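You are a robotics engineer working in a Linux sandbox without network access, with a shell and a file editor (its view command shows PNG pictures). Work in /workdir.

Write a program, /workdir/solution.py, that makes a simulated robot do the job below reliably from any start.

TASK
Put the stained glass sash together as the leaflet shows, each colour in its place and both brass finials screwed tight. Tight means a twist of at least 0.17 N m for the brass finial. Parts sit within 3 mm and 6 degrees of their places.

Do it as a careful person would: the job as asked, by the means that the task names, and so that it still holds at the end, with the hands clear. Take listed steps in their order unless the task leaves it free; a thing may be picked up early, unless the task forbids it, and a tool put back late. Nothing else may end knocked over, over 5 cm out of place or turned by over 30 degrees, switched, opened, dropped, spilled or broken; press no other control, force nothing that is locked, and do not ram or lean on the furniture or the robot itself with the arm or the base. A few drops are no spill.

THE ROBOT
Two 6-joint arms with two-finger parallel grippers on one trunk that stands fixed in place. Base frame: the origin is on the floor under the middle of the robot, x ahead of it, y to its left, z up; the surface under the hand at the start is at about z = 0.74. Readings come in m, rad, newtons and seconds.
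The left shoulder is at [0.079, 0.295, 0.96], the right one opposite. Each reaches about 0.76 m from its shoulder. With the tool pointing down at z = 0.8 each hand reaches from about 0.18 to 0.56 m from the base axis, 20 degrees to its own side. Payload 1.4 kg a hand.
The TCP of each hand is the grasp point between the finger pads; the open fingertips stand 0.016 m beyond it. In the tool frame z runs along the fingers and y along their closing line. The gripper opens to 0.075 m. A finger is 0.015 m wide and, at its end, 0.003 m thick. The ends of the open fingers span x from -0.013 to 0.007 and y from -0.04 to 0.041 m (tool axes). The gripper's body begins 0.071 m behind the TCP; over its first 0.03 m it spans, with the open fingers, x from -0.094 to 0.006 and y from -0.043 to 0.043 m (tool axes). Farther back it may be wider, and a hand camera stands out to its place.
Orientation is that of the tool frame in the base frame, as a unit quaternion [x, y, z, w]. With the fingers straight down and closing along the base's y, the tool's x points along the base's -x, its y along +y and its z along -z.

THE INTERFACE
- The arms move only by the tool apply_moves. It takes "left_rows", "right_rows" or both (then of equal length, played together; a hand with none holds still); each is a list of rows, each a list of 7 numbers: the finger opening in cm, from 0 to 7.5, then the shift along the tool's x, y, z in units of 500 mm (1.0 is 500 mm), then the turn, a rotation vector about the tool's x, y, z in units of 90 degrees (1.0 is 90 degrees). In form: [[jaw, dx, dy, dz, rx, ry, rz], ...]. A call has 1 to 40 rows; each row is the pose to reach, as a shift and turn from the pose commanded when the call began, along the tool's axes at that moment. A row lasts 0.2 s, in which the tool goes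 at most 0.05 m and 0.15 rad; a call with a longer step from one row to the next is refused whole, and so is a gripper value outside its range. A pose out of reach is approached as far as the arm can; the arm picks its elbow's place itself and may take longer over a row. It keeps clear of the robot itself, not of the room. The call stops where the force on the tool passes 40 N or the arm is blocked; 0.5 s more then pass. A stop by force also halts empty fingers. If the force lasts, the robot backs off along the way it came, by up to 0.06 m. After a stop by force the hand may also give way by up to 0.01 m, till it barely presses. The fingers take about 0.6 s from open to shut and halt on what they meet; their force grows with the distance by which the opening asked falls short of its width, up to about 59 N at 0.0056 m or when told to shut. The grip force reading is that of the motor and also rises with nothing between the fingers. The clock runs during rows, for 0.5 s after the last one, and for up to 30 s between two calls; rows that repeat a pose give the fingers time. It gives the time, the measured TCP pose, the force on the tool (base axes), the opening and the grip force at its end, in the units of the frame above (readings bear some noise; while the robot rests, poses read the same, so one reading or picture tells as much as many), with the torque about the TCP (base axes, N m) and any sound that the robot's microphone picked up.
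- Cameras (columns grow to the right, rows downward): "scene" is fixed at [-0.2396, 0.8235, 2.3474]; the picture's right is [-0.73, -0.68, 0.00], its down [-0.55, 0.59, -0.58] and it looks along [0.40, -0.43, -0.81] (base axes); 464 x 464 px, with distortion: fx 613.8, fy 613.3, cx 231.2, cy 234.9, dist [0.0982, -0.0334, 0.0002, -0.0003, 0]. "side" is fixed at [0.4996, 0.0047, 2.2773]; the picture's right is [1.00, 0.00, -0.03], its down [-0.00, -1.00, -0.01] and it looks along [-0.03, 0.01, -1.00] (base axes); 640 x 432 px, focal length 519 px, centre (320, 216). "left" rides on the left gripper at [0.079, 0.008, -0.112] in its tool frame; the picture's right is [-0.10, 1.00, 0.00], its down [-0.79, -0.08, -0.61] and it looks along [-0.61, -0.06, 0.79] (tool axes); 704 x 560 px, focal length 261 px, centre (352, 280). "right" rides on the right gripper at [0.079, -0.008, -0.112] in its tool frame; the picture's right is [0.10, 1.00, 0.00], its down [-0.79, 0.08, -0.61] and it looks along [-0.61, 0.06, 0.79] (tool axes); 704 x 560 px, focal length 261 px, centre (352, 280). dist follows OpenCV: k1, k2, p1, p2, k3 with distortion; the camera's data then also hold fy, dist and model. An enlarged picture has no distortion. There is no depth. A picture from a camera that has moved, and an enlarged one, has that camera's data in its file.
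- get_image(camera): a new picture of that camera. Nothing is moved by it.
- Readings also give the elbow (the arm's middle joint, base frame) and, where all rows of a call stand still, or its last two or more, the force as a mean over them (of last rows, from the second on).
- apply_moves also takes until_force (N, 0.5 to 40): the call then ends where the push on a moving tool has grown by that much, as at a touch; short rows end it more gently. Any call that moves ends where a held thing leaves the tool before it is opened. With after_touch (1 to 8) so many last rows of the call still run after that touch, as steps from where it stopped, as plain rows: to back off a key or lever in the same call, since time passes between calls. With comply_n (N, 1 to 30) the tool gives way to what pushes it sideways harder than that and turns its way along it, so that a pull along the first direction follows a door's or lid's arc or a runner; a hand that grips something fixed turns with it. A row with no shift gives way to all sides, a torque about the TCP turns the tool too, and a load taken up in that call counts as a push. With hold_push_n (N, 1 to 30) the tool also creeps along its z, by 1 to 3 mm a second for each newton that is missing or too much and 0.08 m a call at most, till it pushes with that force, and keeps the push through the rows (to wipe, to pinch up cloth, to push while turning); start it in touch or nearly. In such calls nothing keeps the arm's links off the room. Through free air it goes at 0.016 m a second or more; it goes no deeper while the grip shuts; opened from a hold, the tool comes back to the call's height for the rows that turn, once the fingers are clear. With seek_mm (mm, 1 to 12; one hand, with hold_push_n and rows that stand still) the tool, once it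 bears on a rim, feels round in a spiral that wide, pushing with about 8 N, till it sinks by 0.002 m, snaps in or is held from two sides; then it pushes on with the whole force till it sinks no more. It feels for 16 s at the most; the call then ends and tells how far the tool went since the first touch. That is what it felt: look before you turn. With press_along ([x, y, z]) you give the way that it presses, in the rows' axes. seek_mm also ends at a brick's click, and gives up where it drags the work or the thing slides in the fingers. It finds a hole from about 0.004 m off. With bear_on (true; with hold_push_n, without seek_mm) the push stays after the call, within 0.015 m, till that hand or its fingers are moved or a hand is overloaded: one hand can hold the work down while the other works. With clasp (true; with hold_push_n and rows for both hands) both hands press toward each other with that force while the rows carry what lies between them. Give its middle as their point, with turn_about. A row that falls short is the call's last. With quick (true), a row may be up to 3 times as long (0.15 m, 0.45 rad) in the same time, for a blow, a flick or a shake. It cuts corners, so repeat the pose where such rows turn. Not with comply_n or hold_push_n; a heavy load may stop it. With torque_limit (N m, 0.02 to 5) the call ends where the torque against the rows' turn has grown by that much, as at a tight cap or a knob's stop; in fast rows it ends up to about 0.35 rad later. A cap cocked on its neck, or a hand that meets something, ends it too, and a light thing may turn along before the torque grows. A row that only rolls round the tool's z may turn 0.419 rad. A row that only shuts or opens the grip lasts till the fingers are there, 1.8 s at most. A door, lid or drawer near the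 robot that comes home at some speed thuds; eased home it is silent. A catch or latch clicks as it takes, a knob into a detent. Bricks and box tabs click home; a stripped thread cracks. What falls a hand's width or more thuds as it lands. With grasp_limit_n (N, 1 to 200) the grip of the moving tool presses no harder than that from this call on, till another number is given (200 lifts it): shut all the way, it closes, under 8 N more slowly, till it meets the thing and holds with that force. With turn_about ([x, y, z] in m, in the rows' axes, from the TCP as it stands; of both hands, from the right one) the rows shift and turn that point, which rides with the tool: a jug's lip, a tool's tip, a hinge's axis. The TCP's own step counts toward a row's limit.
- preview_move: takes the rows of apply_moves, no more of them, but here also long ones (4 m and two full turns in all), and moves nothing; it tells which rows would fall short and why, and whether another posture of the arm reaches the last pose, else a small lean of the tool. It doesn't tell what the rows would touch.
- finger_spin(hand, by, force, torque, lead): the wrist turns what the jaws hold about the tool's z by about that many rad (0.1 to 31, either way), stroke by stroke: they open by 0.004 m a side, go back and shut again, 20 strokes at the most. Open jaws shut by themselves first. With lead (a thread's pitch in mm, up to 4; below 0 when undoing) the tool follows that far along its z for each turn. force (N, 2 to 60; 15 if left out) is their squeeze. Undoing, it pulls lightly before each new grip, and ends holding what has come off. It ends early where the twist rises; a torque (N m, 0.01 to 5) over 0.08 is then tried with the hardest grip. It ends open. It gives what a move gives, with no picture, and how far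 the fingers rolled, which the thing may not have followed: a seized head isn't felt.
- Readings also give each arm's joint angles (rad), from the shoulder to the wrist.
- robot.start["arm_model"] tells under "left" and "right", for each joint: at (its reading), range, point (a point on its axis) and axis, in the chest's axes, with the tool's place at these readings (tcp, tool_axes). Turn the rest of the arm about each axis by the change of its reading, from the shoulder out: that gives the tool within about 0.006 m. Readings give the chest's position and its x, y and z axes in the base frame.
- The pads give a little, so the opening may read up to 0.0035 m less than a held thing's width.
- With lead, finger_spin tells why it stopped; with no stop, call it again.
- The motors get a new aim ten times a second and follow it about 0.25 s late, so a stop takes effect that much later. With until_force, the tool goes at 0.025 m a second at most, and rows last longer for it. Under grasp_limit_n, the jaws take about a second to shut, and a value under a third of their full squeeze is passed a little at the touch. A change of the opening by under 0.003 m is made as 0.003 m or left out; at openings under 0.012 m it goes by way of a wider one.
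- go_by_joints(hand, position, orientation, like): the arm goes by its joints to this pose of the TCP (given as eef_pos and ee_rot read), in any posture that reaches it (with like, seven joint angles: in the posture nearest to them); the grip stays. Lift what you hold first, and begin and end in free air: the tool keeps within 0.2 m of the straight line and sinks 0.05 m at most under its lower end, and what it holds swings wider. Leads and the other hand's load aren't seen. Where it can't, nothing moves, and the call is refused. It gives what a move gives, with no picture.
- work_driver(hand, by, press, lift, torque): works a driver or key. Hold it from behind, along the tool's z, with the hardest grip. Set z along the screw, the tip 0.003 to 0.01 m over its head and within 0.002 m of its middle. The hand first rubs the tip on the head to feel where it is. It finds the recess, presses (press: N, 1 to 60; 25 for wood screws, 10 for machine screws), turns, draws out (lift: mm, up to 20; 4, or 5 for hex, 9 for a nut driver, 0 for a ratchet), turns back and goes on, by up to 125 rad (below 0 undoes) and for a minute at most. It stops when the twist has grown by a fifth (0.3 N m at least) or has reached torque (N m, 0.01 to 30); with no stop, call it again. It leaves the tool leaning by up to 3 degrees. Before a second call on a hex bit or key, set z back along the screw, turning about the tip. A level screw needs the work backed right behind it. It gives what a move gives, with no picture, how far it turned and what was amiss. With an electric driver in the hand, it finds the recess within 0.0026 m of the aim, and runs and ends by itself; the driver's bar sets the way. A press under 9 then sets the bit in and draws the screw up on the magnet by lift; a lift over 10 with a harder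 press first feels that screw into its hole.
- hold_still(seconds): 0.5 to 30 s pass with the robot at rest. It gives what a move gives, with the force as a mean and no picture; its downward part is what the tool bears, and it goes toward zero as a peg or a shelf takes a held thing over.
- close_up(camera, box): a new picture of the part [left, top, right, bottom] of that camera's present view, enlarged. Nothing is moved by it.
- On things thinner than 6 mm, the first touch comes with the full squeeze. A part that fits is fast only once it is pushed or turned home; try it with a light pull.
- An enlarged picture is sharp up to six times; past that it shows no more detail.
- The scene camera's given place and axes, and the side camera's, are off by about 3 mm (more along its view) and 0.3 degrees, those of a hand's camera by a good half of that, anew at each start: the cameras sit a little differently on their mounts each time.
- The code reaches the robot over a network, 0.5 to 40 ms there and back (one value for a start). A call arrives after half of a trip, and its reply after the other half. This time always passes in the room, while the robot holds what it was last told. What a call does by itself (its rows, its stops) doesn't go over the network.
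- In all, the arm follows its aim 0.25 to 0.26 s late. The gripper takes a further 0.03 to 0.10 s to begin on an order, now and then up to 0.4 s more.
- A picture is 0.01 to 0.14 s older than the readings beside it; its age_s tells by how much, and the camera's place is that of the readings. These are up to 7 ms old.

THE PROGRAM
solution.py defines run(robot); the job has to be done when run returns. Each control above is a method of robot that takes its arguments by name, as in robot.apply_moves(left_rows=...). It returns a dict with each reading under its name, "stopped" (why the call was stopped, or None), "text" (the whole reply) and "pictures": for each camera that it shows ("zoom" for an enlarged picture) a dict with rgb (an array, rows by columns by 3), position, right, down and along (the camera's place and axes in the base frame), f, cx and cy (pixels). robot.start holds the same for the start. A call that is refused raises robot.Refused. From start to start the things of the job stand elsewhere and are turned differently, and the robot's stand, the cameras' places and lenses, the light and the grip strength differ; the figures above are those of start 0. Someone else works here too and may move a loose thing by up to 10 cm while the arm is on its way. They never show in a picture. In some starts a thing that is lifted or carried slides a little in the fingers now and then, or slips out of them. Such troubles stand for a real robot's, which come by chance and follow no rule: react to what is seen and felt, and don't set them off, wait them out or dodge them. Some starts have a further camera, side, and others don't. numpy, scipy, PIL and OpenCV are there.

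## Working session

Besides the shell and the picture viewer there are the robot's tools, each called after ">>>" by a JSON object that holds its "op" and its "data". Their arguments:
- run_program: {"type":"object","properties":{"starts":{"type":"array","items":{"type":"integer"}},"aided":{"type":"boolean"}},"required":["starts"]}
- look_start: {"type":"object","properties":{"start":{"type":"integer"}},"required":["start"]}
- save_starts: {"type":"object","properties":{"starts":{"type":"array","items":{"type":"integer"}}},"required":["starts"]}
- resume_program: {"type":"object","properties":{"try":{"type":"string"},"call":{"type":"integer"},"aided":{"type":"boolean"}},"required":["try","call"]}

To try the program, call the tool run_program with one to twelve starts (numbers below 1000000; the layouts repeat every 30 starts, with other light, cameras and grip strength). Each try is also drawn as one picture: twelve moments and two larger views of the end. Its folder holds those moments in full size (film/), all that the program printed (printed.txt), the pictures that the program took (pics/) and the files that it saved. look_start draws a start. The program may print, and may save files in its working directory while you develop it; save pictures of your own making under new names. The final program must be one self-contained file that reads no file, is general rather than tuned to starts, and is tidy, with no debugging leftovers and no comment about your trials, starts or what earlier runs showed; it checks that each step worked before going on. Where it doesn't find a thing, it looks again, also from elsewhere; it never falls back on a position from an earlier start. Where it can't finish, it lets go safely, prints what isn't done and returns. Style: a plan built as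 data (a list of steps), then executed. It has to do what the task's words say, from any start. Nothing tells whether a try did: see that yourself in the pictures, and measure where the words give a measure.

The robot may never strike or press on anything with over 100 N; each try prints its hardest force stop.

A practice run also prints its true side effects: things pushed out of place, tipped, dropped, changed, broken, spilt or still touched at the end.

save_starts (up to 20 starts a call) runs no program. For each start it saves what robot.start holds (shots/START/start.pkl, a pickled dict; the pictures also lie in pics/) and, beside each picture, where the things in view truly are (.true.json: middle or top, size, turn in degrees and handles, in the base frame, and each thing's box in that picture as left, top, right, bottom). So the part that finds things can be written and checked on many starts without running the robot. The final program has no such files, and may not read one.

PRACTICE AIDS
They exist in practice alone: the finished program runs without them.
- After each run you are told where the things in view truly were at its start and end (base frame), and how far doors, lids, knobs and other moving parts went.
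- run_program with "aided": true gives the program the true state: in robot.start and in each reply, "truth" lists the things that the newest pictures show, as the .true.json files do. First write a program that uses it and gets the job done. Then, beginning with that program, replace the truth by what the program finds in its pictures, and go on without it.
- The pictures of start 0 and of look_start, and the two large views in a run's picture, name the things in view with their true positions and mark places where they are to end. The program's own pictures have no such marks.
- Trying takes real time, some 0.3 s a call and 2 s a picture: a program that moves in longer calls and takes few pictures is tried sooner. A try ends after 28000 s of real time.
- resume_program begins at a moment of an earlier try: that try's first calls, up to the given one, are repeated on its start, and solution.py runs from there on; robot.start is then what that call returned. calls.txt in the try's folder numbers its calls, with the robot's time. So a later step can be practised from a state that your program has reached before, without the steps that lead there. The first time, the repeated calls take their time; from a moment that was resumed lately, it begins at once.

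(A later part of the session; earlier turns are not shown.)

```bash
cd /workdir && cat src/d_arm.py src/e_scene.py
```

```text
# ---------------------------------------------------------------------------------------------------------------------
# An arm. Its true pose differs from the readings by joint offsets, sag and play, all of which the filter learns, and its
# joints trail their aim by their friction, which each move allows for.

FRICTION = np.array([3.5, 11, 8, 6.5, 7.5, 7]) / 1000
SMALLEST_STEP = np.array([0.4, 4, 3, 3, 4, 4]) / 1000
PLAY = np.array([2.4, 0, 0, 0, 1.3, 1]) / 1000
SAG = np.array([0, 1.5, 2, 10, 10, 10]) / 1000
ARM_DOUBT = np.r_[[0.03] * 6, SAG * 0.6, PLAY * 0.5, [8 * MM, 3 * MM, 3 * MM], doubt(3, 0.5)]
DRIFT_DOUBT = doubt(1.2, 0.3)
JOINT_MARGIN = np.array([0.05, 0.05, 0.32, 0.03, 0.3, 0.05])
STIFFNESS = np.array([80, 80, 80, 40, 12, 12])
OPEN = 0.075


def strides(hand, path):
    """The length of each step of a path of joint angles, with a turn of 3 rad counting as a metre."""
    tools = chain(hand, path)[:, 6]
    steps = inverse(tools[:-1]) @ tools[1:]
    turns = np.maximum(Rotation.from_matrix(steps[:, :3, :3]).magnitude(), np.abs(np.diff(path, axis=0)).max(axis=1))
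    return np.maximum(np.linalg.norm(steps[:, :3, 3], axis=1), turns / 3) + 1e-9


class Arm:
    def __init__(self, robot, filter_, hand):
        self.robot, self.filter, self.hand, self.other, self.remembered, self.burden = robot, filter_, hand, None, {}, []
        self.places, self.drift = filter_.extend(ARM_DOUBT), filter_.extend(DRIFT_DOUBT)
        self.q, self.slack = np.delete(robot.start[hand + "_joint angles"], 2), np.zeros(6)
        self.read(robot.start)
        self.aim, self.jaw, self.lags, self.astray = self.q, OPEN, np.array([-FRICTION, FRICTION]), True
        self.camera = Camera(filter_, hand, self, robot.start["pictures"][hand], doubt(1.3, 0.2))

    def __str__(self):
        return self.hand + " hand"

    def read(self, reply):
        """Takes the joint angles from a reply, refined by the tool's position, which is given more finely."""
        q = np.delete(reply[self.hand + "_joint angles"], 2)
        links = chain(self.hand, q)
        J = (adjoint(shift(-links[6, :3, 3])) @ joint_twists(self.hand, links))[:3]
        q += J.T @ np.linalg.solve(J @ J.T + 0.02 * np.eye(3), reply[self.hand + "_eef_pos"] - links[6, :3, 3])
        keep = np.exp(-np.linalg.norm(q - self.q) / 0.4)
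        self.filter.fade(self.drift, keep, (1 - keep ** 2) * np.diag(DRIFT_DOUBT ** 2))
        self.slack = np.clip(self.slack + (q - self.q) / np.maximum(PLAY, 1e-6), -1, 1)
        self.q, self.width, self.reply = q, reply[self.hand + "_grip_width"], reply

    def call(self, control, **arguments):
        """Calls a control of the robot and reads both arms, as the idle one creeps, too."""
        reply = getattr(self.robot, control)(**arguments)
        self.read(reply)
        self.other.read(reply)
        return reply

    def errors(self, q):
        """What has to be added to read joint angles, and the errors of the base's and of the tool's pose."""
        offset, sag, play, base, tool = np.split(self.filter.mean[self.places], [6, 12, 18, 21])
        joints = offset + (SAG + sag) * gravity_load(self.hand, chain(self.hand, q), ARM_MASSES + self.burden) - (PLAY + play) * self.slack
        return joints, shift(base), as_pose(tool + self.filter.mean[self.drift])

    def links(self, q):
        joints, base, tool = self.errors(q)
        links = base @ chain(self.hand, q + joints)
        links[..., 6, :, :] = links[..., 6, :, :] @ tool
        return links

    def present(self):
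        """The true poses of the links as the arm stands."""
        key = self.q.tobytes() + self.filter.mean[self.places.start:self.drift.stop].tobytes()
        if key not in self.remembered:
            self.remembered = {key: self.links(self.q)}
        return self.remembered[key]

    def pose(self):
        return self.present()[6]

    def jacobian(self):
        tool, joints = adjoint(self.pose()), joint_twists(self.hand, self.present())
        J = np.zeros((6, len(self.filter.mean)))
        load = gravity_load(self.hand, self.present(), ARM_MASSES + self.burden)
        J[:, self.places] = np.hstack([joints, joints * load, -joints * self.slack, np.eye(6, 3), tool])
        J[:, self.drift] = tool
        return J

    def solve(self, T, margin=1.0):
        """The read joint angles at which the tool truly is at T; NaN where the arm can't get there."""
        _, base, tool = self.errors(self.q)
        q = joints_for(self.hand, inverse(base) @ T @ inverse(tool))
        reached = ~np.isnan(q).any(axis=-1)
        q[reached] -= self.errors(q[reached])[0]
        inside = np.all((q > JOINT_LOW + margin * JOINT_MARGIN) & (q < JOINT_HIGH - margin * JOINT_MARGIN), axis=-1)
        return np.where(inside[..., None], q, np.nan)

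    def balls(self, q=None):
        """The balls that make up the arm as it stands, or in another posture."""
        hand, links = hand_balls(self.width), self.present() if q is None else self.links(q)
        return np.vstack([np.column_stack([apply(links[6], hand[:, :3]), hand[:, 3]]), np.column_stack(arm_balls(links))])

    def send(self, aims, **options):
        """Moves the aim through these joint angles, a row for each."""
        starts = np.vstack([self.aim, aims[:-1]])
        counts = np.ceil(strides(self.hand, np.vstack([self.aim, aims])) / (0.14 if options.get("quick") else 0.047)).astype(int)
        aims = np.vstack([np.linspace(start, aim, count + 1)[1:] for start, aim, count in zip(starts, aims, counts)])
        for part in np.array_split(aims, (len(aims) + 39) // 40):
            steps = inverse(chain(self.hand, self.aim)[6]) @ chain(self.hand, part)[:, 6]
            rows = [[100 * self.jaw, *(as_twist(step) / np.repeat([0.5, np.pi / 2], 3)).tolist()] for step in steps]
            self.call("apply_moves", **{self.hand + "_rows": rows}, **options)
            self.aim = part[-1]
            if self.reply["stopped"]:
                self.aim, self.astray = self.q, True
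                raise Trouble(f"the {self} was stopped: {self.reply['stopped']}")

    def resume(self):
        """After a stop the aim isn't known exactly; a move by the joints, in free air, sets it anew."""
        T = chain(self.hand, self.q)[6]
        self.aim = self.q
        self.call("go_by_joints", hand=self.hand, position=T[:3, 3].tolist(), like=np.insert(self.q, 2, 0).tolist(),
                  orientation=Rotation.from_matrix(T[:3, :3]).as_quat().tolist())
        self.astray = False

    def follow(self, path, pace, learn=True, **options):
        """Goes along a path of joint angles from where the arm is, by about pace a row at the most."""
        path = np.vstack([self.q, path])
        effort = np.r_[0, np.cumsum(strides(self.hand, path))]
        count = int(np.ceil(effort[-1] / pace)) + 2 * (effort[-1] > 2 * pace)
        speeds = np.minimum(1, np.minimum(np.arange(count) + 1, count - np.arange(count)) / 2.5)
        stations = np.column_stack([np.interp(np.cumsum(speeds) / speeds.sum() * effort[-1], effort, joint) for joint in path.T])
        droop = gravity_load(self.hand, chain(self.hand, stations), self.burden) / STIFFNESS
        start, lag, aims = self.q, self.aim - self.q + droop[0], stations - droop
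        for aim, step in zip(aims, np.diff(stations, axis=0, prepend=[start])):
            lag = np.clip(lag + 8 * step, *self.lags)
            aim += lag
        self.send(np.clip(aims, JOINT_LOW + 0.005, JOINT_HIGH - 0.005), **options)
        if learn:
            way = stations[-1] - stations[max(0, count - 4)] if count > 3 else stations[-1] - start
            asked = np.array([way < -SMALLEST_STEP, way > SMALLEST_STEP])
            self.lags += asked * 0.4 * np.clip(self.aim - self.q + droop[-1] - self.lags, -FRICTION, FRICTION)
            self.lags = self.lags.mean(axis=0) + np.outer([-1, 1], np.maximum(np.diff(self.lags, axis=0)[0] / 2, 0.5 * FRICTION))

    def glide(self, T, pace=0.012, learn=True):
        """Goes in a straight line."""
        path = self.solve(between(self.pose(), T, 12), margin=0.2)
        if np.isnan(path[-1]).any():
            raise Trouble(f"the {self} can't reach that far")
        self.follow(path[~np.isnan(path).any(axis=1)], pace, learn)

    def steer(self, T, point=(0, 0, 0), yaw_weight=0.04, pace=0.004, learn=True):
        """Takes a short step to T. Joints that would have too little to do stay; the others keep the point over its place."""
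        here, there = apply(self.pose(), [point])[0], apply(T, [point])[0]
        weights = np.array([1, 1, 0.15, 0.04, 0.04, yaw_weight])
        error = weights * np.r_[there - here, as_twist(T @ inverse(self.pose()))[3:]]
        J = weights[:, None] * (adjoint(shift(-here)) @ joint_twists(self.hand, self.present()))
        free = np.ones(6, bool)
        for _ in range(3):
            step = np.linalg.solve((J * free).T @ (J * free) + 1e-5 * np.eye(6), (J * free).T @ error)
            free &= (np.abs(step) > SMALLEST_STEP) & (self.q + step > JOINT_LOW + FRICTION) & (self.q + step < JOINT_HIGH - FRICTION)
        if free.any():
            self.follow([self.q + free * (step + PLAY * (np.sign(step) - self.slack))], pace, learn)

    def press(self, force, point):
        """Pushes with a force at a point of the tool, for a moment, and lets the tool go where it is pushed."""
        at = apply(self.pose(), [point])[0]
        torques = (adjoint(shift(-at)) @ joint_twists(self.hand, self.present()))[:3].T @ force
        rest = self.q - gravity_load(self.hand, self.present(), self.burden) / STIFFNESS + self.lags.mean(axis=0)
        self.send(rest + np.outer([0.5, 1, 1], torques / STIFFNESS))

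    def miss(self, T, point=(0, 0, 0)):
        """The way that a point of the tool still has to go."""
        return apply(T, [point])[0] - apply(self.pose(), [point])[0]

    def grip(self, opening, force=200):
        self.jaw = min(opening, OPEN)
        self.send(self.aim[None], grasp_limit_n=force)


# ---------------------------------------------------------------------------------------------------------------------
# The scene: what stands where, what a ray meets, and how far a hand stays from it all.

FAR = 0.03
ROBOT_BODY = Solids([grid((-0.25, 0.187), (-0.415, 0.415), (0, 0.925)), grid((-0.2, 0.03), span(0.16), (0.9, 2)),
                     *[grid(span(0.12, 0.06), span(0.12, 0.3 * side), (0.9, 1.02)) for side in SIDE.values()]])


class Scene:
    def __init__(self, robot):
        self.filter, self.bodies, self.table = Filter(), [], None
        self.arms = [Arm(robot, self.filter, hand) for hand in SIDE]
        self.arms[0].other, self.arms[1].other = self.arms[::-1]

    def add(self, kind, carrier, local, sigma):
        self.bodies.append(Body(self.filter, kind, carrier, local, sigma))
        return self.bodies[-1]

    def save(self):
        return self.filter.mean.copy(), self.filter.covariance.copy(), [(body, body.carrier, body.local) for body in self.bodies]

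    def restore(self, saved):
        self.filter.mean, self.filter.covariance, self.bodies = saved[0].copy(), saved[1].copy(), [body for body, _, _ in saved[2]]
        for body, carrier, local in saved[2]:
            body.carrier, body.local = carrier, local

    def all(self, kind):
        return [body for body in self.bodies if body.kind == kind]

    def held(self, arm):
        return next((body for body in self.bodies if body.carrier is arm), None)

    def poses(self, without=()):
        """Where the bodies stand, leaving out some of them with all that they carry."""
        return {body: body.pose() for body in self.bodies if not any(body.rides_on(other) for other in without)}

    def inside_table(self, points):
        """How far within the table's rim points lie."""
        if self.table is None:
            return np.ones(points.shape[:-1])
        return -(points[..., :2] @ self.table[:, :2].T + self.table[:, 2]).max(axis=-1)

    def cast(self, camera, rays):
        """How far each ray from a camera gets, as a multiple of the ray, and the material that it meets."""
        origin = camera.pose()[:3, 3]
        nearest = (TABLE_Z - 2 * MM - origin[2]) / np.minimum(rays[:, 2], -1e-6)
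        material = np.where(self.inside_table(origin + nearest[:, None] * rays) > 0, TABLE, UNKNOWN)
        if not len(rays):
            return nearest, material
        for body, T in self.poses().items():
            ball = np.r_[apply(T, [body.shape.centre])[0], body.shape.radius]
            near = np.flatnonzero((ball_hits(origin, rays, ball[None]) < nearest) | (np.linalg.norm(ball[:3] - origin) < ball[3]))
            if len(near):
                t = body.shape.hits(apply(inverse(T), [origin])[0], rays[near] @ T[:3, :3])
                material[near[t < nearest[near]]] = body.shape.material
                nearest[near] = np.minimum(nearest[near], t)
        for arm in self.arms:
            balls = arm.balls()
            balls[:, 3] += 1.5 * MM if arm.camera is camera else 3 * MM
            t = ball_hits(origin, rays, balls[np.linalg.norm(balls[:, :3] - origin, axis=1) > balls[:, 3] + 0.02])
            material[t < nearest] = UNKNOWN
            nearest = np.minimum(nearest, t)
        return nearest, material


def gaps(points, radii, standing):
    """For each set of balls (sets x balls x 3), the least gap to the standing bodies; FAR at the most."""
    least = np.full(len(points), FAR)
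    radii = np.broadcast_to(radii, points.shape[:2])
    low = np.nonzero(points[..., 2] - radii < max([apply(T, b.shape.box)[:, 2].max() for b, T in standing.items()], default=0) + FAR)
    sets, points, radii = low[0], points[low], radii[low]
    for body, T in standing.items():
        box = apply(T, body.shape.box)
        near = np.flatnonzero(np.abs(points[:, 1] - box[:, 1].mean()) < np.ptp(box[:, 1]) / 2 + radii + FAR)
        near = near[np.all(np.abs(points[near] - box.mean(axis=0)) < np.ptp(box, axis=0) / 2 + radii[near, None] + FAR, axis=1)]
        if len(near):
            np.minimum.at(least, sets[near], body.shape.rough.distance(apply(inverse(T), points[near])) - radii[near])
    return least


def hand_gaps(arm, q, opening, standing, table_allowance=0.0):
    """For each posture, the least gap between the arm and the bodies, the table or the robot's own body."""
    links, hand = arm.links(q), hand_balls(opening)
    centres, radii = arm_balls(links)
    points, radii = np.concatenate([apply(links[:, 6], hand[:, :3]), centres], axis=1), np.r_[hand[:, 3], radii]
    coarse = np.flatnonzero((hand[:, 3] > 8 * MM) | (hand[:, 2] > 0.012))
    own = ROBOT_BODY.distance(points[:, coarse].reshape(-1, 3)).reshape(len(q), -1) - radii[coarse]
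    table = points[..., 2] - radii - TABLE_Z + table_allowance
    return np.min([gaps(points, radii, standing), own.min(axis=1), table.min(axis=1)], axis=0)


def arm_gaps(arm, q, balls, load=np.zeros((0, 3))):
    """For each posture, the least gap between the arm with its load and the balls of the other arm."""
    links, hand = arm.links(q), np.vstack([hand_balls(OPEN), np.pad(load[::6], ((0, 0), (0, 1)), constant_values=0.02)])
    hand, balls = hand[hand[:, 3] > 6.5 * MM][::2], balls[balls[:, 3] > 6.5 * MM]
    centres, radii = arm_balls(links)
    points, radii = np.concatenate([apply(links[:, 6], hand[:, :3]), centres], axis=1), np.r_[hand[:, 3], radii]
    nearest = (cdist(points.reshape(-1, 3), balls[:, :3]) - balls[:, 3]).min(axis=1)
    return (nearest.reshape(len(q), -1) - radii).min(axis=1)


def load_points(scene, body):
    """Points on a body and on all that it carries, in its own axes."""
    back = inverse(body.pose())
    return np.vstack([apply(back @ other.pose(), other.shape.skin) for other in scene.bodies if other.rides_on(body)])


def way_out(tools):
    """The direction in which a hand leaves a grasp: between straight up and straight back."""
    return unit(Z - tools[..., :3, 2])


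def shortest_route(nodes, checked, is_open):
    """The shortest route from the first node to the second; a leg is checked only once a route takes it."""
    lengths = cdist(nodes, nodes) + 0.1
    for _ in range(80):
        for leg, free in checked.items():
            lengths[leg] = lengths[leg[::-1]] = lengths[leg] if free else 0
        before = dijkstra(lengths, indices=1, return_predecessors=True)[1]
        if before[0] < 0:
            break
        route = [0]
        while route[-1] != 1:
            route.append(before[route[-1]])
        for leg in zip(route, route[1:]):
            if leg not in checked:
                checked[leg] = is_open(*nodes[list(leg)])
            if not checked[leg]:
                break
        else:
            return nodes[route]
    return None


def find_path(scene, arm, goal):
    """A path of joint angles to the goal that keeps a margin from everything, or as much of it as its ends do."""
    held, balls, random = scene.held(arm), arm.other.balls(), np.random.default_rng(0)
    standing = scene.poses([held] if held else [])
    load = apply(held.relative(), load_points(scene, held)) if held else np.zeros((0, 3))

    def room(q):
        least = np.minimum(hand_gaps(arm, q, arm.width, standing), arm_gaps(arm, q, balls, load) - 0.02)
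        if held:
            points = apply(arm.links(q)[:, 6], load)
            own = ROBOT_BODY.distance(points.reshape(-1, 3)).reshape(len(q), -1).min(axis=1)
            least = np.min([least, gaps(points, 0, standing), own, points[..., 2].min(axis=1) - TABLE_Z], axis=0)
        return least

    def line(a, b):
        return np.linspace(a, b, int(np.abs(b - a) @ [30, 30, 25, 18, 18, 10]) + 2)[1:]

    def is_free(q):
        needed = np.min([room_there + 0.06 * np.linalg.norm(q - end, axis=1) for end, room_there in ends], axis=0)
        return room(q) > np.minimum(margin, needed)

    def scatter(middles, spread):
        samples = middles + spread * random.normal(size=middles.shape) * [0.7, 0.7, 0.7, 0.7, 0.5, 0.7]
        return np.clip(samples, JOINT_LOW + JOINT_MARGIN, JOINT_HIGH - JOINT_MARGIN)

    def climb(q):
        for spread in np.linspace(0.04, 0.16, 9):
            near = scatter(np.tile(q, (30, 1)), spread)
            q = near[np.argmax(8 * room(near) + arm.links(near)[:, 6, 2, 3])]
            yield q

    nodes = np.array([arm.q, goal])
    ends, tools = list(zip(nodes, room(nodes) - 2 * MM)), arm.links(nodes)[:, 6]
    more = np.vstack([arm.solve(shift(length * way) @ tools) for length in (0.03, 0.06, 0.12) for way in (Z, way_out(tools))])
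    for margin in (0.02, 0.012, 0.006):
        checked = {}
        for spread in (0.15, 0.3, 0.5):
            more = more[~np.isnan(more).any(axis=1)]
            nodes = np.vstack([nodes, more[is_free(more)] if len(more) else more])
            route = shortest_route(nodes, checked, lambda a, b: is_free(line(a, b)).all())
            if route is not None:
                return np.vstack([line(a, b) for a, b in zip(route, route[1:])])
            middles = arm.q + random.uniform(size=(30, 1)) * (goal - arm.q) - spread * np.array([0, 1, 0.3, 0, 0, 0])
            more = np.vstack([*climb(arm.q), *climb(goal), scatter(middles, spread)])
        nodes = nodes[:2]
    raise Trouble(f"the {arm} finds no free way")
```

```bash
cd /workdir && cat src/f_search.py src/g_grasps.py src/h_hands.py src/j_survey.py
```

```text
# ---------------------------------------------------------------------------------------------------------------------
# Searching. Pixels are sorted by their hue, as log(red / green) and log(blue / green) less those of the table; a group of
# parts is then tried at many poses against the pixels that no known body explains.

HUES = np.array([[TABLE, 0, 0], [TABLE, 0.08, -0.07], [PAPER, 0.22, -0.14], [PAPER, 0.34, -0.27], [WOOD, 0.52, -0.46],
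                 [WOOD, 0.66, -0.62], [BRASS, 0.18, -0.4], [BRASS, 0.22, -0.6], [BRASS, 0.38, -0.66], [BRASS, 0.5, -0.98],
                 [YELLOW, 0.53, -1.35], [RED, 1.35, -0.2], [GREEN, -0.6, -0.65], [BLUE, -0.15, 0.45]])
FINIAL_LYING = shift([-9 * MM, 0, 12.3 * MM]) @ turn(Y, np.pi / 2)
RESTS = {"finial": [FINIAL_LYING, np.eye(4)],
         "cross bar": [np.eye(4), shift([0, 7 * MM, 10 * MM]) @ turn(X, np.pi / 2)],
         "head rail": [np.eye(4), shift([0, 10 * MM, 15 * MM]) @ turn(X, np.pi / 2)],
         "upright": [shift([-85 * MM, 0, 10 * MM]) @ turn(Y, np.pi / 2), shift([0, 85 * MM, 12 * MM]) @ turn(X, np.pi / 2)],
         **{colour + " pane": [shift([0, 32 * MM, 2 * MM]) @ turn(X, np.pi / 2)] for colour in GLASS}}
CONTENTS = {"rack": [("blue pane", shift([0, k * RACK_PITCH * MM, 6 * MM])) for k in (-1, 0, 1)],
            "block": [("upright", shift([0, s * 35 * MM, 6 * MM])) for s in (-1, 1)]}


def at_rest(kind, T):
    """The pose in which a body comes to rest on the table when it is let go at T."""
    rest = max(RESTS.get(kind, [np.eye(4)]), key=lambda rest: abs(rest[2, :3] @ T[2, :3]))
    rest = turn(X, np.pi * (rest[2, :3] @ T[2, :3] < 0)) @ rest
    T = T @ inverse(rest)
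    yaw = np.arctan2(T[1, 0] - T[0, 1], T[0, 0] + T[1, 1])
    T = shift([*T[:2, 3], 0]) @ turn(Z, yaw % np.pi if kind == "frame" else yaw) @ rest
    return shift((TABLE_Z - apply(T, SHAPES[kind].box)[:, 2].min()) * Z) @ T


def log_colours(view):
    logs = np.log(cv2.blur(view.rgb, (3, 3)) + np.float32(8))
    return logs - logs[..., [1]] * [1, 0, 1]


def at_points(view, image, points, outside):
    """What an image of a view holds at points of the room."""
    pixels, depths = view.project(points)
    column, row = np.moveaxis(np.clip(np.rint(pixels), 0, view.size - 1).astype(int), -1, 0)
    return np.where(view.shows(pixels, depths), image[row, column], outside)


def table_colour(view):
    points = grid(np.arange(0.3, 0.6, 0.01), np.arange(-0.5, 0.5, 0.01), [TABLE_Z])
    colours = np.column_stack([at_points(view, channel, points, np.nan) for channel in np.moveaxis(log_colours(view), -1, 0)])
    colours = colours[~np.isnan(colours[:, 0])]
    return np.median(colours[np.argsort(colours[:, 0] - colours[:, 2])[:len(colours) // 2]], axis=0)


def materials_in(view):
    """The material of each pixel. What is grey and dark may be the robot, and so may hide anything."""
    colours = log_colours(view) - view.camera.table_colour
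    labels = HUES[cdist(colours[..., ::2].reshape(-1, 2), HUES[:, 1:]).argmin(axis=1), 0].astype(np.uint8).reshape(colours.shape[:2])
    return np.where((labels == PAPER) & (colours[..., 1] < 0.15), np.uint8(UNKNOWN), labels)


def unexplained(view, labels, poses):
    """The materials of the pixels, with those of the bodies at these poses blanked out."""
    covered = np.zeros_like(labels)
    for body, T in poses.items():
        for hull in body.shape.rough.hulls:
            pixels, depths = view.project(apply(T, hull.points))
            if depths.min() > 0.03 and body.kind != "leaflet":
                cv2.fillConvexPoly(covered, cv2.convexHull(np.rint(pixels).astype(np.int32)), 1)
    size = 2 * int(view.f / 130) + 1
    return np.where((cv2.dilate(covered, np.ones((size, size))) > 0) & (labels != TABLE), np.uint8(UNKNOWN), labels)


def table_outline(marks):
    """The rim of the table, as lines, from the spots of SPOTS that have shown its colour."""
    top = cv2.morphologyEx(marks.astype(np.uint8), cv2.MORPH_OPEN, np.ones((5, 5)))
    _, pieces, sizes, _ = cv2.connectedComponentsWithStats(top)
    return ConvexHull(SPOTS[pieces == 1 + sizes[1:, -1].argmax(), :2]).equations


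SPOTS = grid(np.arange(0.1, 1.2, 0.01), np.arange(-1, 1, 0.01), [TABLE_Z]).reshape(110, 200, 3)


class Template:
    """Points in a group of parts at rest, which should show their materials, and points on the table round it, which shouldn't."""

    def __init__(self, parts):
        self.parts, (base, rest) = parts, parts[0]
        self.material = SHAPES[base].material
        self.inner = [(SHAPES[kind].material, apply(T, SHAPES[kind].inner)) for kind, T in parts]
        self.corners = np.vstack([apply(T, SHAPES[kind].box) for kind, T in parts])
        foot = bounding_box(apply(rest, SHAPES[base].box))[[0, 2, 6, 4]] * [1, 1, 0]
        self.radius = np.linalg.norm(np.ptp(foot, axis=0)) / 2
        foot += np.sign(foot - foot.mean(axis=0)) * 0.014
        self.ring = np.vstack([along(a, b, self.radius / 3) for a, b in zip(foot, np.roll(foot, 1, axis=0))])

    def scores(self, view, maps, spots, yaws):
        """How well the pixels bear out each pose, by spot and yaw; 1 at best."""
        def mean(image, points):
            turned = apply(turn(Z, yaws), points)
            return np.vstack([at_points(view, image, some[:, None, None] + turned, 0).mean(axis=-1)
                              for some in np.array_split(spots, 1 + len(spots) * turned.size // 1000000)])

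        return np.mean([mean(maps[material], points) for material, points in self.inner], axis=0) - mean(maps[TABLE], self.ring)

    def search(self, scene, view, labels, middle=np.array([0.55, 0, TABLE_Z]), reach=0.75):
        """The best few poses within a reach of a spot, each with its score."""
        labels = unexplained(view, labels, scene.poses())
        maps = {TABLE: 0.7 * np.isin(labels, (self.material, PAPER))}
        for material, _ in self.inner:
            matching = np.isin(labels, list(GLASS.values()) if material in GLASS.values() else material)
            maps[material] = cv2.GaussianBlur(np.where(matching, 1, -1.0 * np.isin(labels, (TABLE, PAPER))), (0, 0), view.f / 260)
        step = max(self.radius / 14, min(4 * MM, reach / 8))
        spots, yaws = middle + grid(*[np.arange(-reach, reach, step)] * 2, [0]), np.arange(0, 2 * np.pi, step / self.radius)
        size = int(view.f * self.radius) | 1
        near = cv2.dilate(np.uint8(maps[self.material] > 0.3), np.ones((size, size)))
        spots = spots[(at_points(view, near, spots + 0.01 * Z, 0) > 0) & (spots[:, 0] < 0.95) & (scene.inside_table(spots) > self.radius ** 2 * 2)]
        found = []
        if len(spots):
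            scores = self.scores(view, maps, spots, yaws)
            for _ in range(4):
                k, j = np.unravel_index(scores.argmax(), scores.shape)
                fine_spots, fine_yaws = spots[k] + step / 3 * grid(range(-3, 4), range(-3, 4), [0]), yaws[j] + np.linspace(-1, 1, 7) * step / self.radius
                fine = self.scores(view, maps, fine_spots, fine_yaws)
                best = np.unravel_index(fine.argmax(), fine.shape)
                found.append((fine[best], shift(fine_spots[best[0]]) @ turn(Z, fine_yaws[best[1]])))
                scores[np.linalg.norm(spots - spots[k], axis=1) < max(0.025, self.radius / 4)] = -1
                if scores.max() < 0:
                    break
        return found


def glass_of(view, labels, T):
    """The kind of the pane that stands at T."""
    seen = at_points(view, labels, apply(T, grid(np.linspace(-0.03, 0.03, 15), [0], np.linspace(0.04, 0.06, 6))), UNKNOWN)
    return max(GLASS, key=lambda colour: np.sum(seen == GLASS[colour])) + " pane"


# ---------------------------------------------------------------------------------------------------------------------
# Grasps: poses of the tool in a part's axes. A rough grasp isn't square to the part; it serves only to fetch it nearer.

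Grasps = namedtuple("Grasps", "poses points widths openings costs rough")
FINGERTIP, PADS = np.array([1.5, 0, 16]) * MM, np.zeros(3)
MASSES = {"frame": 0.38, "rail": 0.11, "upright": 0.04, "finial": 0.07, "bar": 0.01, "pane": 0.05}


def grasp_family(width, points, tilts, yaws=(0, 180), leans=(0,), best_tilt=0, by=FINGERTIP, cost=0.0, rough_opening=None,
                 axes=np.eye(4)):
    """Grasps that bring the tool's point 'by' to one of the points (mm); a tilt turns the fingers away from the camera."""
    angles = grid(yaws, tilts, leans)
    point, (yaw, tilt, lean) = np.repeat(points, len(angles), axis=0), np.tile(angles.T, len(points))
    poses = shift(point * MM) @ turn(Z, yaw * DEG) @ turn(X, lean * DEG) @ turn(Y, np.pi - tilt * DEG) @ shift(-by)
    each = np.ones(len(poses))
    return Grasps(inverse(axes) @ poses, apply(inverse(axes), point * MM), width * MM * each, (rough_opening or width + 16) * MM * each,
                  cost + ((tilt - best_tilt) / 45) ** 2 + (lean / 12) ** 2, each * bool(rough_opening) > 0)


def joined(*families):
    return Grasps(*map(np.concatenate, zip(*families)))


def chosen(grasps, which):
    return Grasps(*(field[which] for field in grasps))


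def askew(angle):
    return angle, -angle, 180 + angle, 180 - angle


def make_grasps():
    stiles, shaft, tilts = grid((-134.5, 134.5), [0], (70, 105, 140)), grid([0], [0], (75, 95, 115, 135)), np.arange(-30, 51, 5)
    pane = grasp_family(4, grid(np.arange(-24, 25, 3), [0], [54]), np.arange(-15, 31, 5), best_tilt=10)
    return {
        "upright": joined(grasp_family(24, shaft, np.arange(-55, 56, 10), best_tilt=25, by=PADS),
                          grasp_family(20, shaft, np.arange(-55, 56, 10), (90, 270), best_tilt=25, by=PADS, cost=0.1)),
        "cross bar": joined(grasp_family(20, grid(np.arange(-18, 19, 6), [0], [7.5]), tilts, best_tilt=10),
                            grasp_family(20, [[0, 0, 7.5]], tilts[2::2], leans=(-17, -9, 9, 17), cost=1, rough_opening=33),
                            grasp_family(20, [[0, 0, 7.5]], tilts[6::2], askew(20), (-9, 0, 9), cost=2, rough_opening=46),
                            grasp_family(20, [[0, 0, 7]], tilts[6::2], askew(40), cost=4, rough_opening=66)),
        "head rail": grasp_family(30, grid(np.arange(-90, 91, 15), [0], [6]), np.arange(-20, 41, 10)),
        "finial": grasp_family(24, [[0, 0, 4]], [0], np.arange(0, 360, 15)),
        "lying finial": joined(*[grasp_family(24, [[-1.5, 0, 15]], tilts, yaws, by=FINGERTIP / 2, axes=FINIAL_LYING, **options)
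                                 for yaws, options in (((0, 180), {}), (askew(15), dict(cost=1, rough_opening=44)),
                                                       (askew(30), dict(cost=2, rough_opening=46)))],
                               grasp_family(32, [[7, 0, 15]], tilts, (90, 270) + askew(75), by=FINGERTIP / 2, axes=FINIAL_LYING,
                                            cost=3, rough_opening=52)),
        "frame": joined(grasp_family(40, grid(np.arange(-30, 31, 15), [0], [13]), np.arange(-10, 31, 10)),
                        grasp_family(27, stiles, np.arange(-10, 71, 10), (90, 270), best_tilt=30, by=PADS, cost=0.5),
                        grasp_family(24, stiles, np.arange(0, 71, 10), best_tilt=30, by=PADS, cost=3)),
        "rack": grasp_family(19.8, grid((-20, 0, 20), (-RACK_PITCH, 0, RACK_PITCH), [11]), np.arange(-20, 31, 10),
                             leans=(-8, -4, 0, 4, 8)),
        **{name + " pane": pane for name in GLASS}}


GRASPS = make_grasps()


def is_lying(T):
    return T[2, 2] < 0.7


def grasps_of(body, T):
    return GRASPS["lying finial" if body.kind == "finial" and is_lying(T) else body.kind]


def posture_costs(q):
    """Grows near the ends of the joints; infinite for postures out of reach."""
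    tight = np.maximum(0, [0.75 - q[..., 2], 4 * (q[..., 3] - 1.42), np.abs(q[..., 5]) - 1.75])
    return np.nan_to_num(2 * tight.sum(axis=0), nan=np.inf, posinf=np.inf)


def reach_costs(arm, T, grasps, standing, lift):
    """For each grasp, the cost of taking or leaving a body at T and of lifting it from there; infinite where that fails."""
    tools = T @ grasps.poses
    out = way_out(tools)
    q = arm.solve(shift(np.array([0 * out, 0.02 * out, 0.045 * out, 0 * out + lift * Z])) @ tools)
    costs = posture_costs(q).max(axis=0)
    for opening in np.unique(grasps.openings):
        k = np.flatnonzero(np.isfinite(costs) & (grasps.openings == opening))
        for posture in q:
            k = k[np.isfinite(costs[k])]
            if len(k):
                gap = hand_gaps(arm, posture[k], opening, standing, table_allowance=2 * MM)
                costs[k] += np.where(gap > 2.5 * MM, 100 * np.maximum(0, 6 * MM - gap), np.inf)
    return costs


# ---------------------------------------------------------------------------------------------------------------------
# Looking and moving about.

REST = np.array([-0.6, -0.1, 1.3, 1.45, np.pi / 2, 0])
TRAVEL_PACE = 0.042


class Lost(Trouble):
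    def __init__(self, body):
        super().__init__(f"the {body} isn't where it was")
        self.body = body


def corners(*bodies):
    return np.vstack([apply(body.pose(), body.shape.box) for body in bodies])


def unsettle(body, mm):
    """Allows that a body has shifted by about so many mm: between the fingers, with its holder, or on the table."""
    if isinstance(body.carrier, Arm):
        body.loosen(doubt([mm, 0.1 * mm, mm], [0.2 * mm, 1.2 * mm, 0.2 * mm]), inverse(body.relative()))
    elif body.carrier:
        body.loosen(doubt([0.3, 0.2, 0.1], 0.2))
        unsettle(body.carrier, mm)
    else:
        body.loosen(table_doubt(body.pose(), mm, min(mm * 0.05 / body.shape.radius, 30)))


class Hands:
    def __init__(self, robot):
        self.robot, self.scene = robot, Scene(robot)
        self.arms = self.scene.arms

    def picture(self, camera, points=None, border=0.02):
        """A view from a camera, enlarged to the points and a border round them."""
        whole = camera.whole
        corner, size = np.zeros(2), whole.size
        if points is not None:
            pixels, depths = whole.project(points)
            reach = border * whole.f / max(depths.min(), 0.05)
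            low, high = np.clip([pixels.min(axis=0) - reach, pixels.max(axis=0) + reach], 0, whole.size)
            size = whole.size * np.clip(np.max((high - low) / whole.size), 1 / 6, 1)
            corner = np.clip((low + high - size) / 2, 0, whole.size - size)
        if size[0] > 0.8 * whole.size[0] and camera.carrier:
            reply, name = self.robot.get_image(camera=camera.kind), camera.kind
        else:
            reply, name = self.robot.close_up(camera=camera.kind, box=np.r_[corner, corner + size].astype(int).tolist()), "zoom"
        return View(reply["pictures"][name], camera)

    def locate(self, bodies, arms, spots=None, leeways=(0.7, 5)):
        """Looks at bodies, or at spots of them, and corrects the model. They may have shifted by one of the leeways (mm)."""
        scene = self.scene
        views = [self.picture(arm.camera, spot) for arm in arms for spot in spots or [corners(*bodies)]]
        before, tried = scene.save(), []
        for leeway in leeways:
            for body in bodies:
                unsettle(body, leeway)
            supports = fit(scene, views, scene.bodies)
            shares = [certainty(supports, body) for body in bodies]
            tried.append((np.mean(shares) - 0.1 * len(tried) - 9 * (min(shares) < 1), shares, scene.save()))
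            scene.restore(before)
        _, shares, after = max(tried, key=lambda result: result[0])
        if min(shares) < 1:
            raise Lost(bodies[np.argmin(shares)])
        scene.restore(after)

    def travel(self, arm, goal):
        """Goes to a posture through free air; the other arm makes way if it has to."""
        other = arm.other
        if np.isnan(goal).any():
            raise Trouble(f"the {arm} can't reach that far")
        if arm.astray:
            arm.resume()
        way = np.linspace(arm.q, goal, 8)[1:]
        if goal is not REST and arm_gaps(arm, way, other.balls()).min() < 0.04 and not self.scene.held(other):
            self.travel(other, REST)
        arm.follow(find_path(self.scene, arm, goal), TRAVEL_PACE)

    def withdraw(self, arm, way):
        """Backs an open hand off in a straight line till nothing is between its fingers."""
        tools = shift(np.arange(0.02, 0.15, 0.01)[:, None] * way) @ arm.pose()
        q = arm.solve(tools, margin=0.4)
        reached = ~np.isnan(q).any(axis=1)
        if reached.any():
            clear = hand_gaps(arm, q[reached], 0, self.scene.poses()) > 0.015
            arm.glide(tools[reached][clear.argmax() if clear.any() else -1])

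    def watch(self, arm, points, busy=(), along=None, distances=(0.25, 0.3, 0.35, 0.42)):
        """Brings a hand's camera to where it sees the points, best along a line, clear of the other arm's busy postures."""
        scene, other, target = self.scene, arm.other, points.mean(axis=0)
        heading, dip, distance, roll, aside = grid(np.arange(0, 360, 15) * DEG, np.array([15, 30, 45, 60, 80]) * DEG, distances,
                                                   (-0.9, -0.45, 0, 0.45, 0.9), (0, 15 * DEG)).T
        eyes = shift(target) @ turn(Z, heading) @ turn(Y, np.pi / 2 + dip) @ shift(-distance[:, None] * Z)
        q = arm.solve(eyes @ turn(Z, roll) @ turn(Y, aside) @ shift(-arm.camera.local[:3, 3]), margin=1.5)
        q = np.vstack([q[~np.isnan(q).any(axis=1)], arm.q])
        cameras = arm.links(q)[:, 6] @ arm.camera.local
        sights = apply(inverse(cameras), [target])[:, 0]
        costs = 3 * np.linalg.norm(sights, axis=1) + 0.15 * np.linalg.norm(q - arm.q, axis=1) + 0.2 * np.any(q != arm.q, axis=1)
        costs[(unit(sights) @ unit(np.array([0, -0.45, 1])) < 0.93) | (sights[:, 2] < 0.8 * min(distances) - 0.03)] = np.inf
        if along is not None:
            costs += 2 * (1 - (unit(target - cameras[:, :3, 3]) @ along) ** 2)
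        hiding, standing = other.balls(), scene.poses()
        balls = np.vstack([hiding, *[other.balls(posture) for posture in busy if not np.isnan(posture).any()]])
        for k in np.argsort(costs)[:np.isfinite(costs).sum()]:
            eye = cameras[k, :3, 3]
            if (np.mean(ball_hits(eye, points - eye, hiding) > 1) > 0.7 and arm_gaps(arm, q[k][None], balls)[0] > 0.035
                    and hand_gaps(arm, q[k][None], arm.width, standing)[0] > 0.02):
                if k < len(q) - 1:
                    arm.follow(find_path(scene, arm, q[k]), TRAVEL_PACE)
                return [arm]
        return []


# ---------------------------------------------------------------------------------------------------------------------
# Finding the things on the table.

THINGS = ["frame", "rack", "rack", "block", "head rail"] + 3 * ["cross bar"] + 2 * ["finial"]
LOOKOUTS = np.array([[0.1, -0.3, 1.7, 1.5, np.pi / 2, 0], [0.6, 0, 1.45, 1.5, np.pi / 2, 0], [-0.1, 0.45, 1, 1.5, np.pi / 2, -0.5],
                     [-0.35, 0.05, 1.35, 1.5, np.pi / 2, -0.2], [0.9, 0.4, 1.05, 1.5, np.pi / 2, -0.5],
                     [-0.3, 0.5, 0.95, 1.5, np.pi / 2, 0.6], [0.3, 0.5, 0.95, 1.5, np.pi / 2, 0.4]])
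LIKELY, PROVEN = 0.35, 1.3


class Surveyor(Hands):
    def overview(self, arm):
        """A whole view from a hand's camera, fitted to the known bodies, and the materials of its pixels."""
        view = self.picture(arm.camera)
        if arm.camera.table_colour is None:
            arm.camera.table_colour = table_colour(view)
        fit(self.scene, [view], self.scene.bodies)
        return view, materials_in(view)

    def prove(self, template, view, T):
        """Looks closely at a likely pose, and adds the group to the scene if its edges are there. Gives its bodies."""
        scene, before = self.scene, self.scene.save()
        close = self.picture(view.camera, apply(T, template.corners))
        labels = materials_in(close)
        if template.radius < 0.05:
            T = (template.search(scene, close, labels, T[:3, 3], 0.012) or [(0, T)])[0][1]
        (kind, rest), *contents = template.parts
        group = [scene.add(kind, None, at_rest(kind, T @ rest), table_doubt(rest, 25, 12))]
        for kind, local in contents:
            kind = glass_of(close, labels, group[0].pose() @ local) if kind.endswith("pane") else kind
            group.append(scene.add(kind, group[0], local, doubt([1, 0.4, 0.2], [1.2, 0.4, 1])))
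        supports = fit(scene, [view, close], scene.bodies, within=min(0.012, template.radius / 8))
        if min(certainty(supports, body) for body in group) > PROVEN:
            return group
        scene.restore(before)
        return []

    def find(self, template, view, labels, *region):
        for score, T in template.search(self.scene, view, labels, *region):
            group = score > LIKELY and self.prove(template, view, T)
            if group:
                return group
        return []

    def survey(self):
        """Looks from one place after another till every thing is found."""
        scene, missing, leaflets, marks = self.scene, list(THINGS), [], np.zeros(SPOTS.shape[:2], bool)
        for number, (posture, arm) in enumerate(itertools.product(LOOKOUTS, self.arms)):
            self.travel(arm, posture)
            view, labels = self.overview(arm)
            scene.table = table_outline(marks | (at_points(view, labels, SPOTS, UNKNOWN) == TABLE))
            for kind in dict.fromkeys(missing):
                template = Template([(kind, RESTS.get(kind, [np.eye(4)])[0]), *CONTENTS.get(kind, [])])
                while kind in missing and (template.radius > 0.05 or scene.bodies) and self.find(template, view, labels):
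                    missing.remove(kind)
            if scene.bodies:
                marks |= at_points(view, labels, SPOTS, UNKNOWN) == TABLE
                scene.table = table_outline(marks)
                leaflets += Template([("leaflet", np.eye(4))]).search(scene, view, labels)[:1]
            if number >= 3 and not missing:
                break
        if missing:
            raise Trouble("not found: " + ", ".join(missing))
        if leaflets:
            scene.add("leaflet", None, max(leaflets, key=lambda found: found[0])[1], doubt(0, 0))
```

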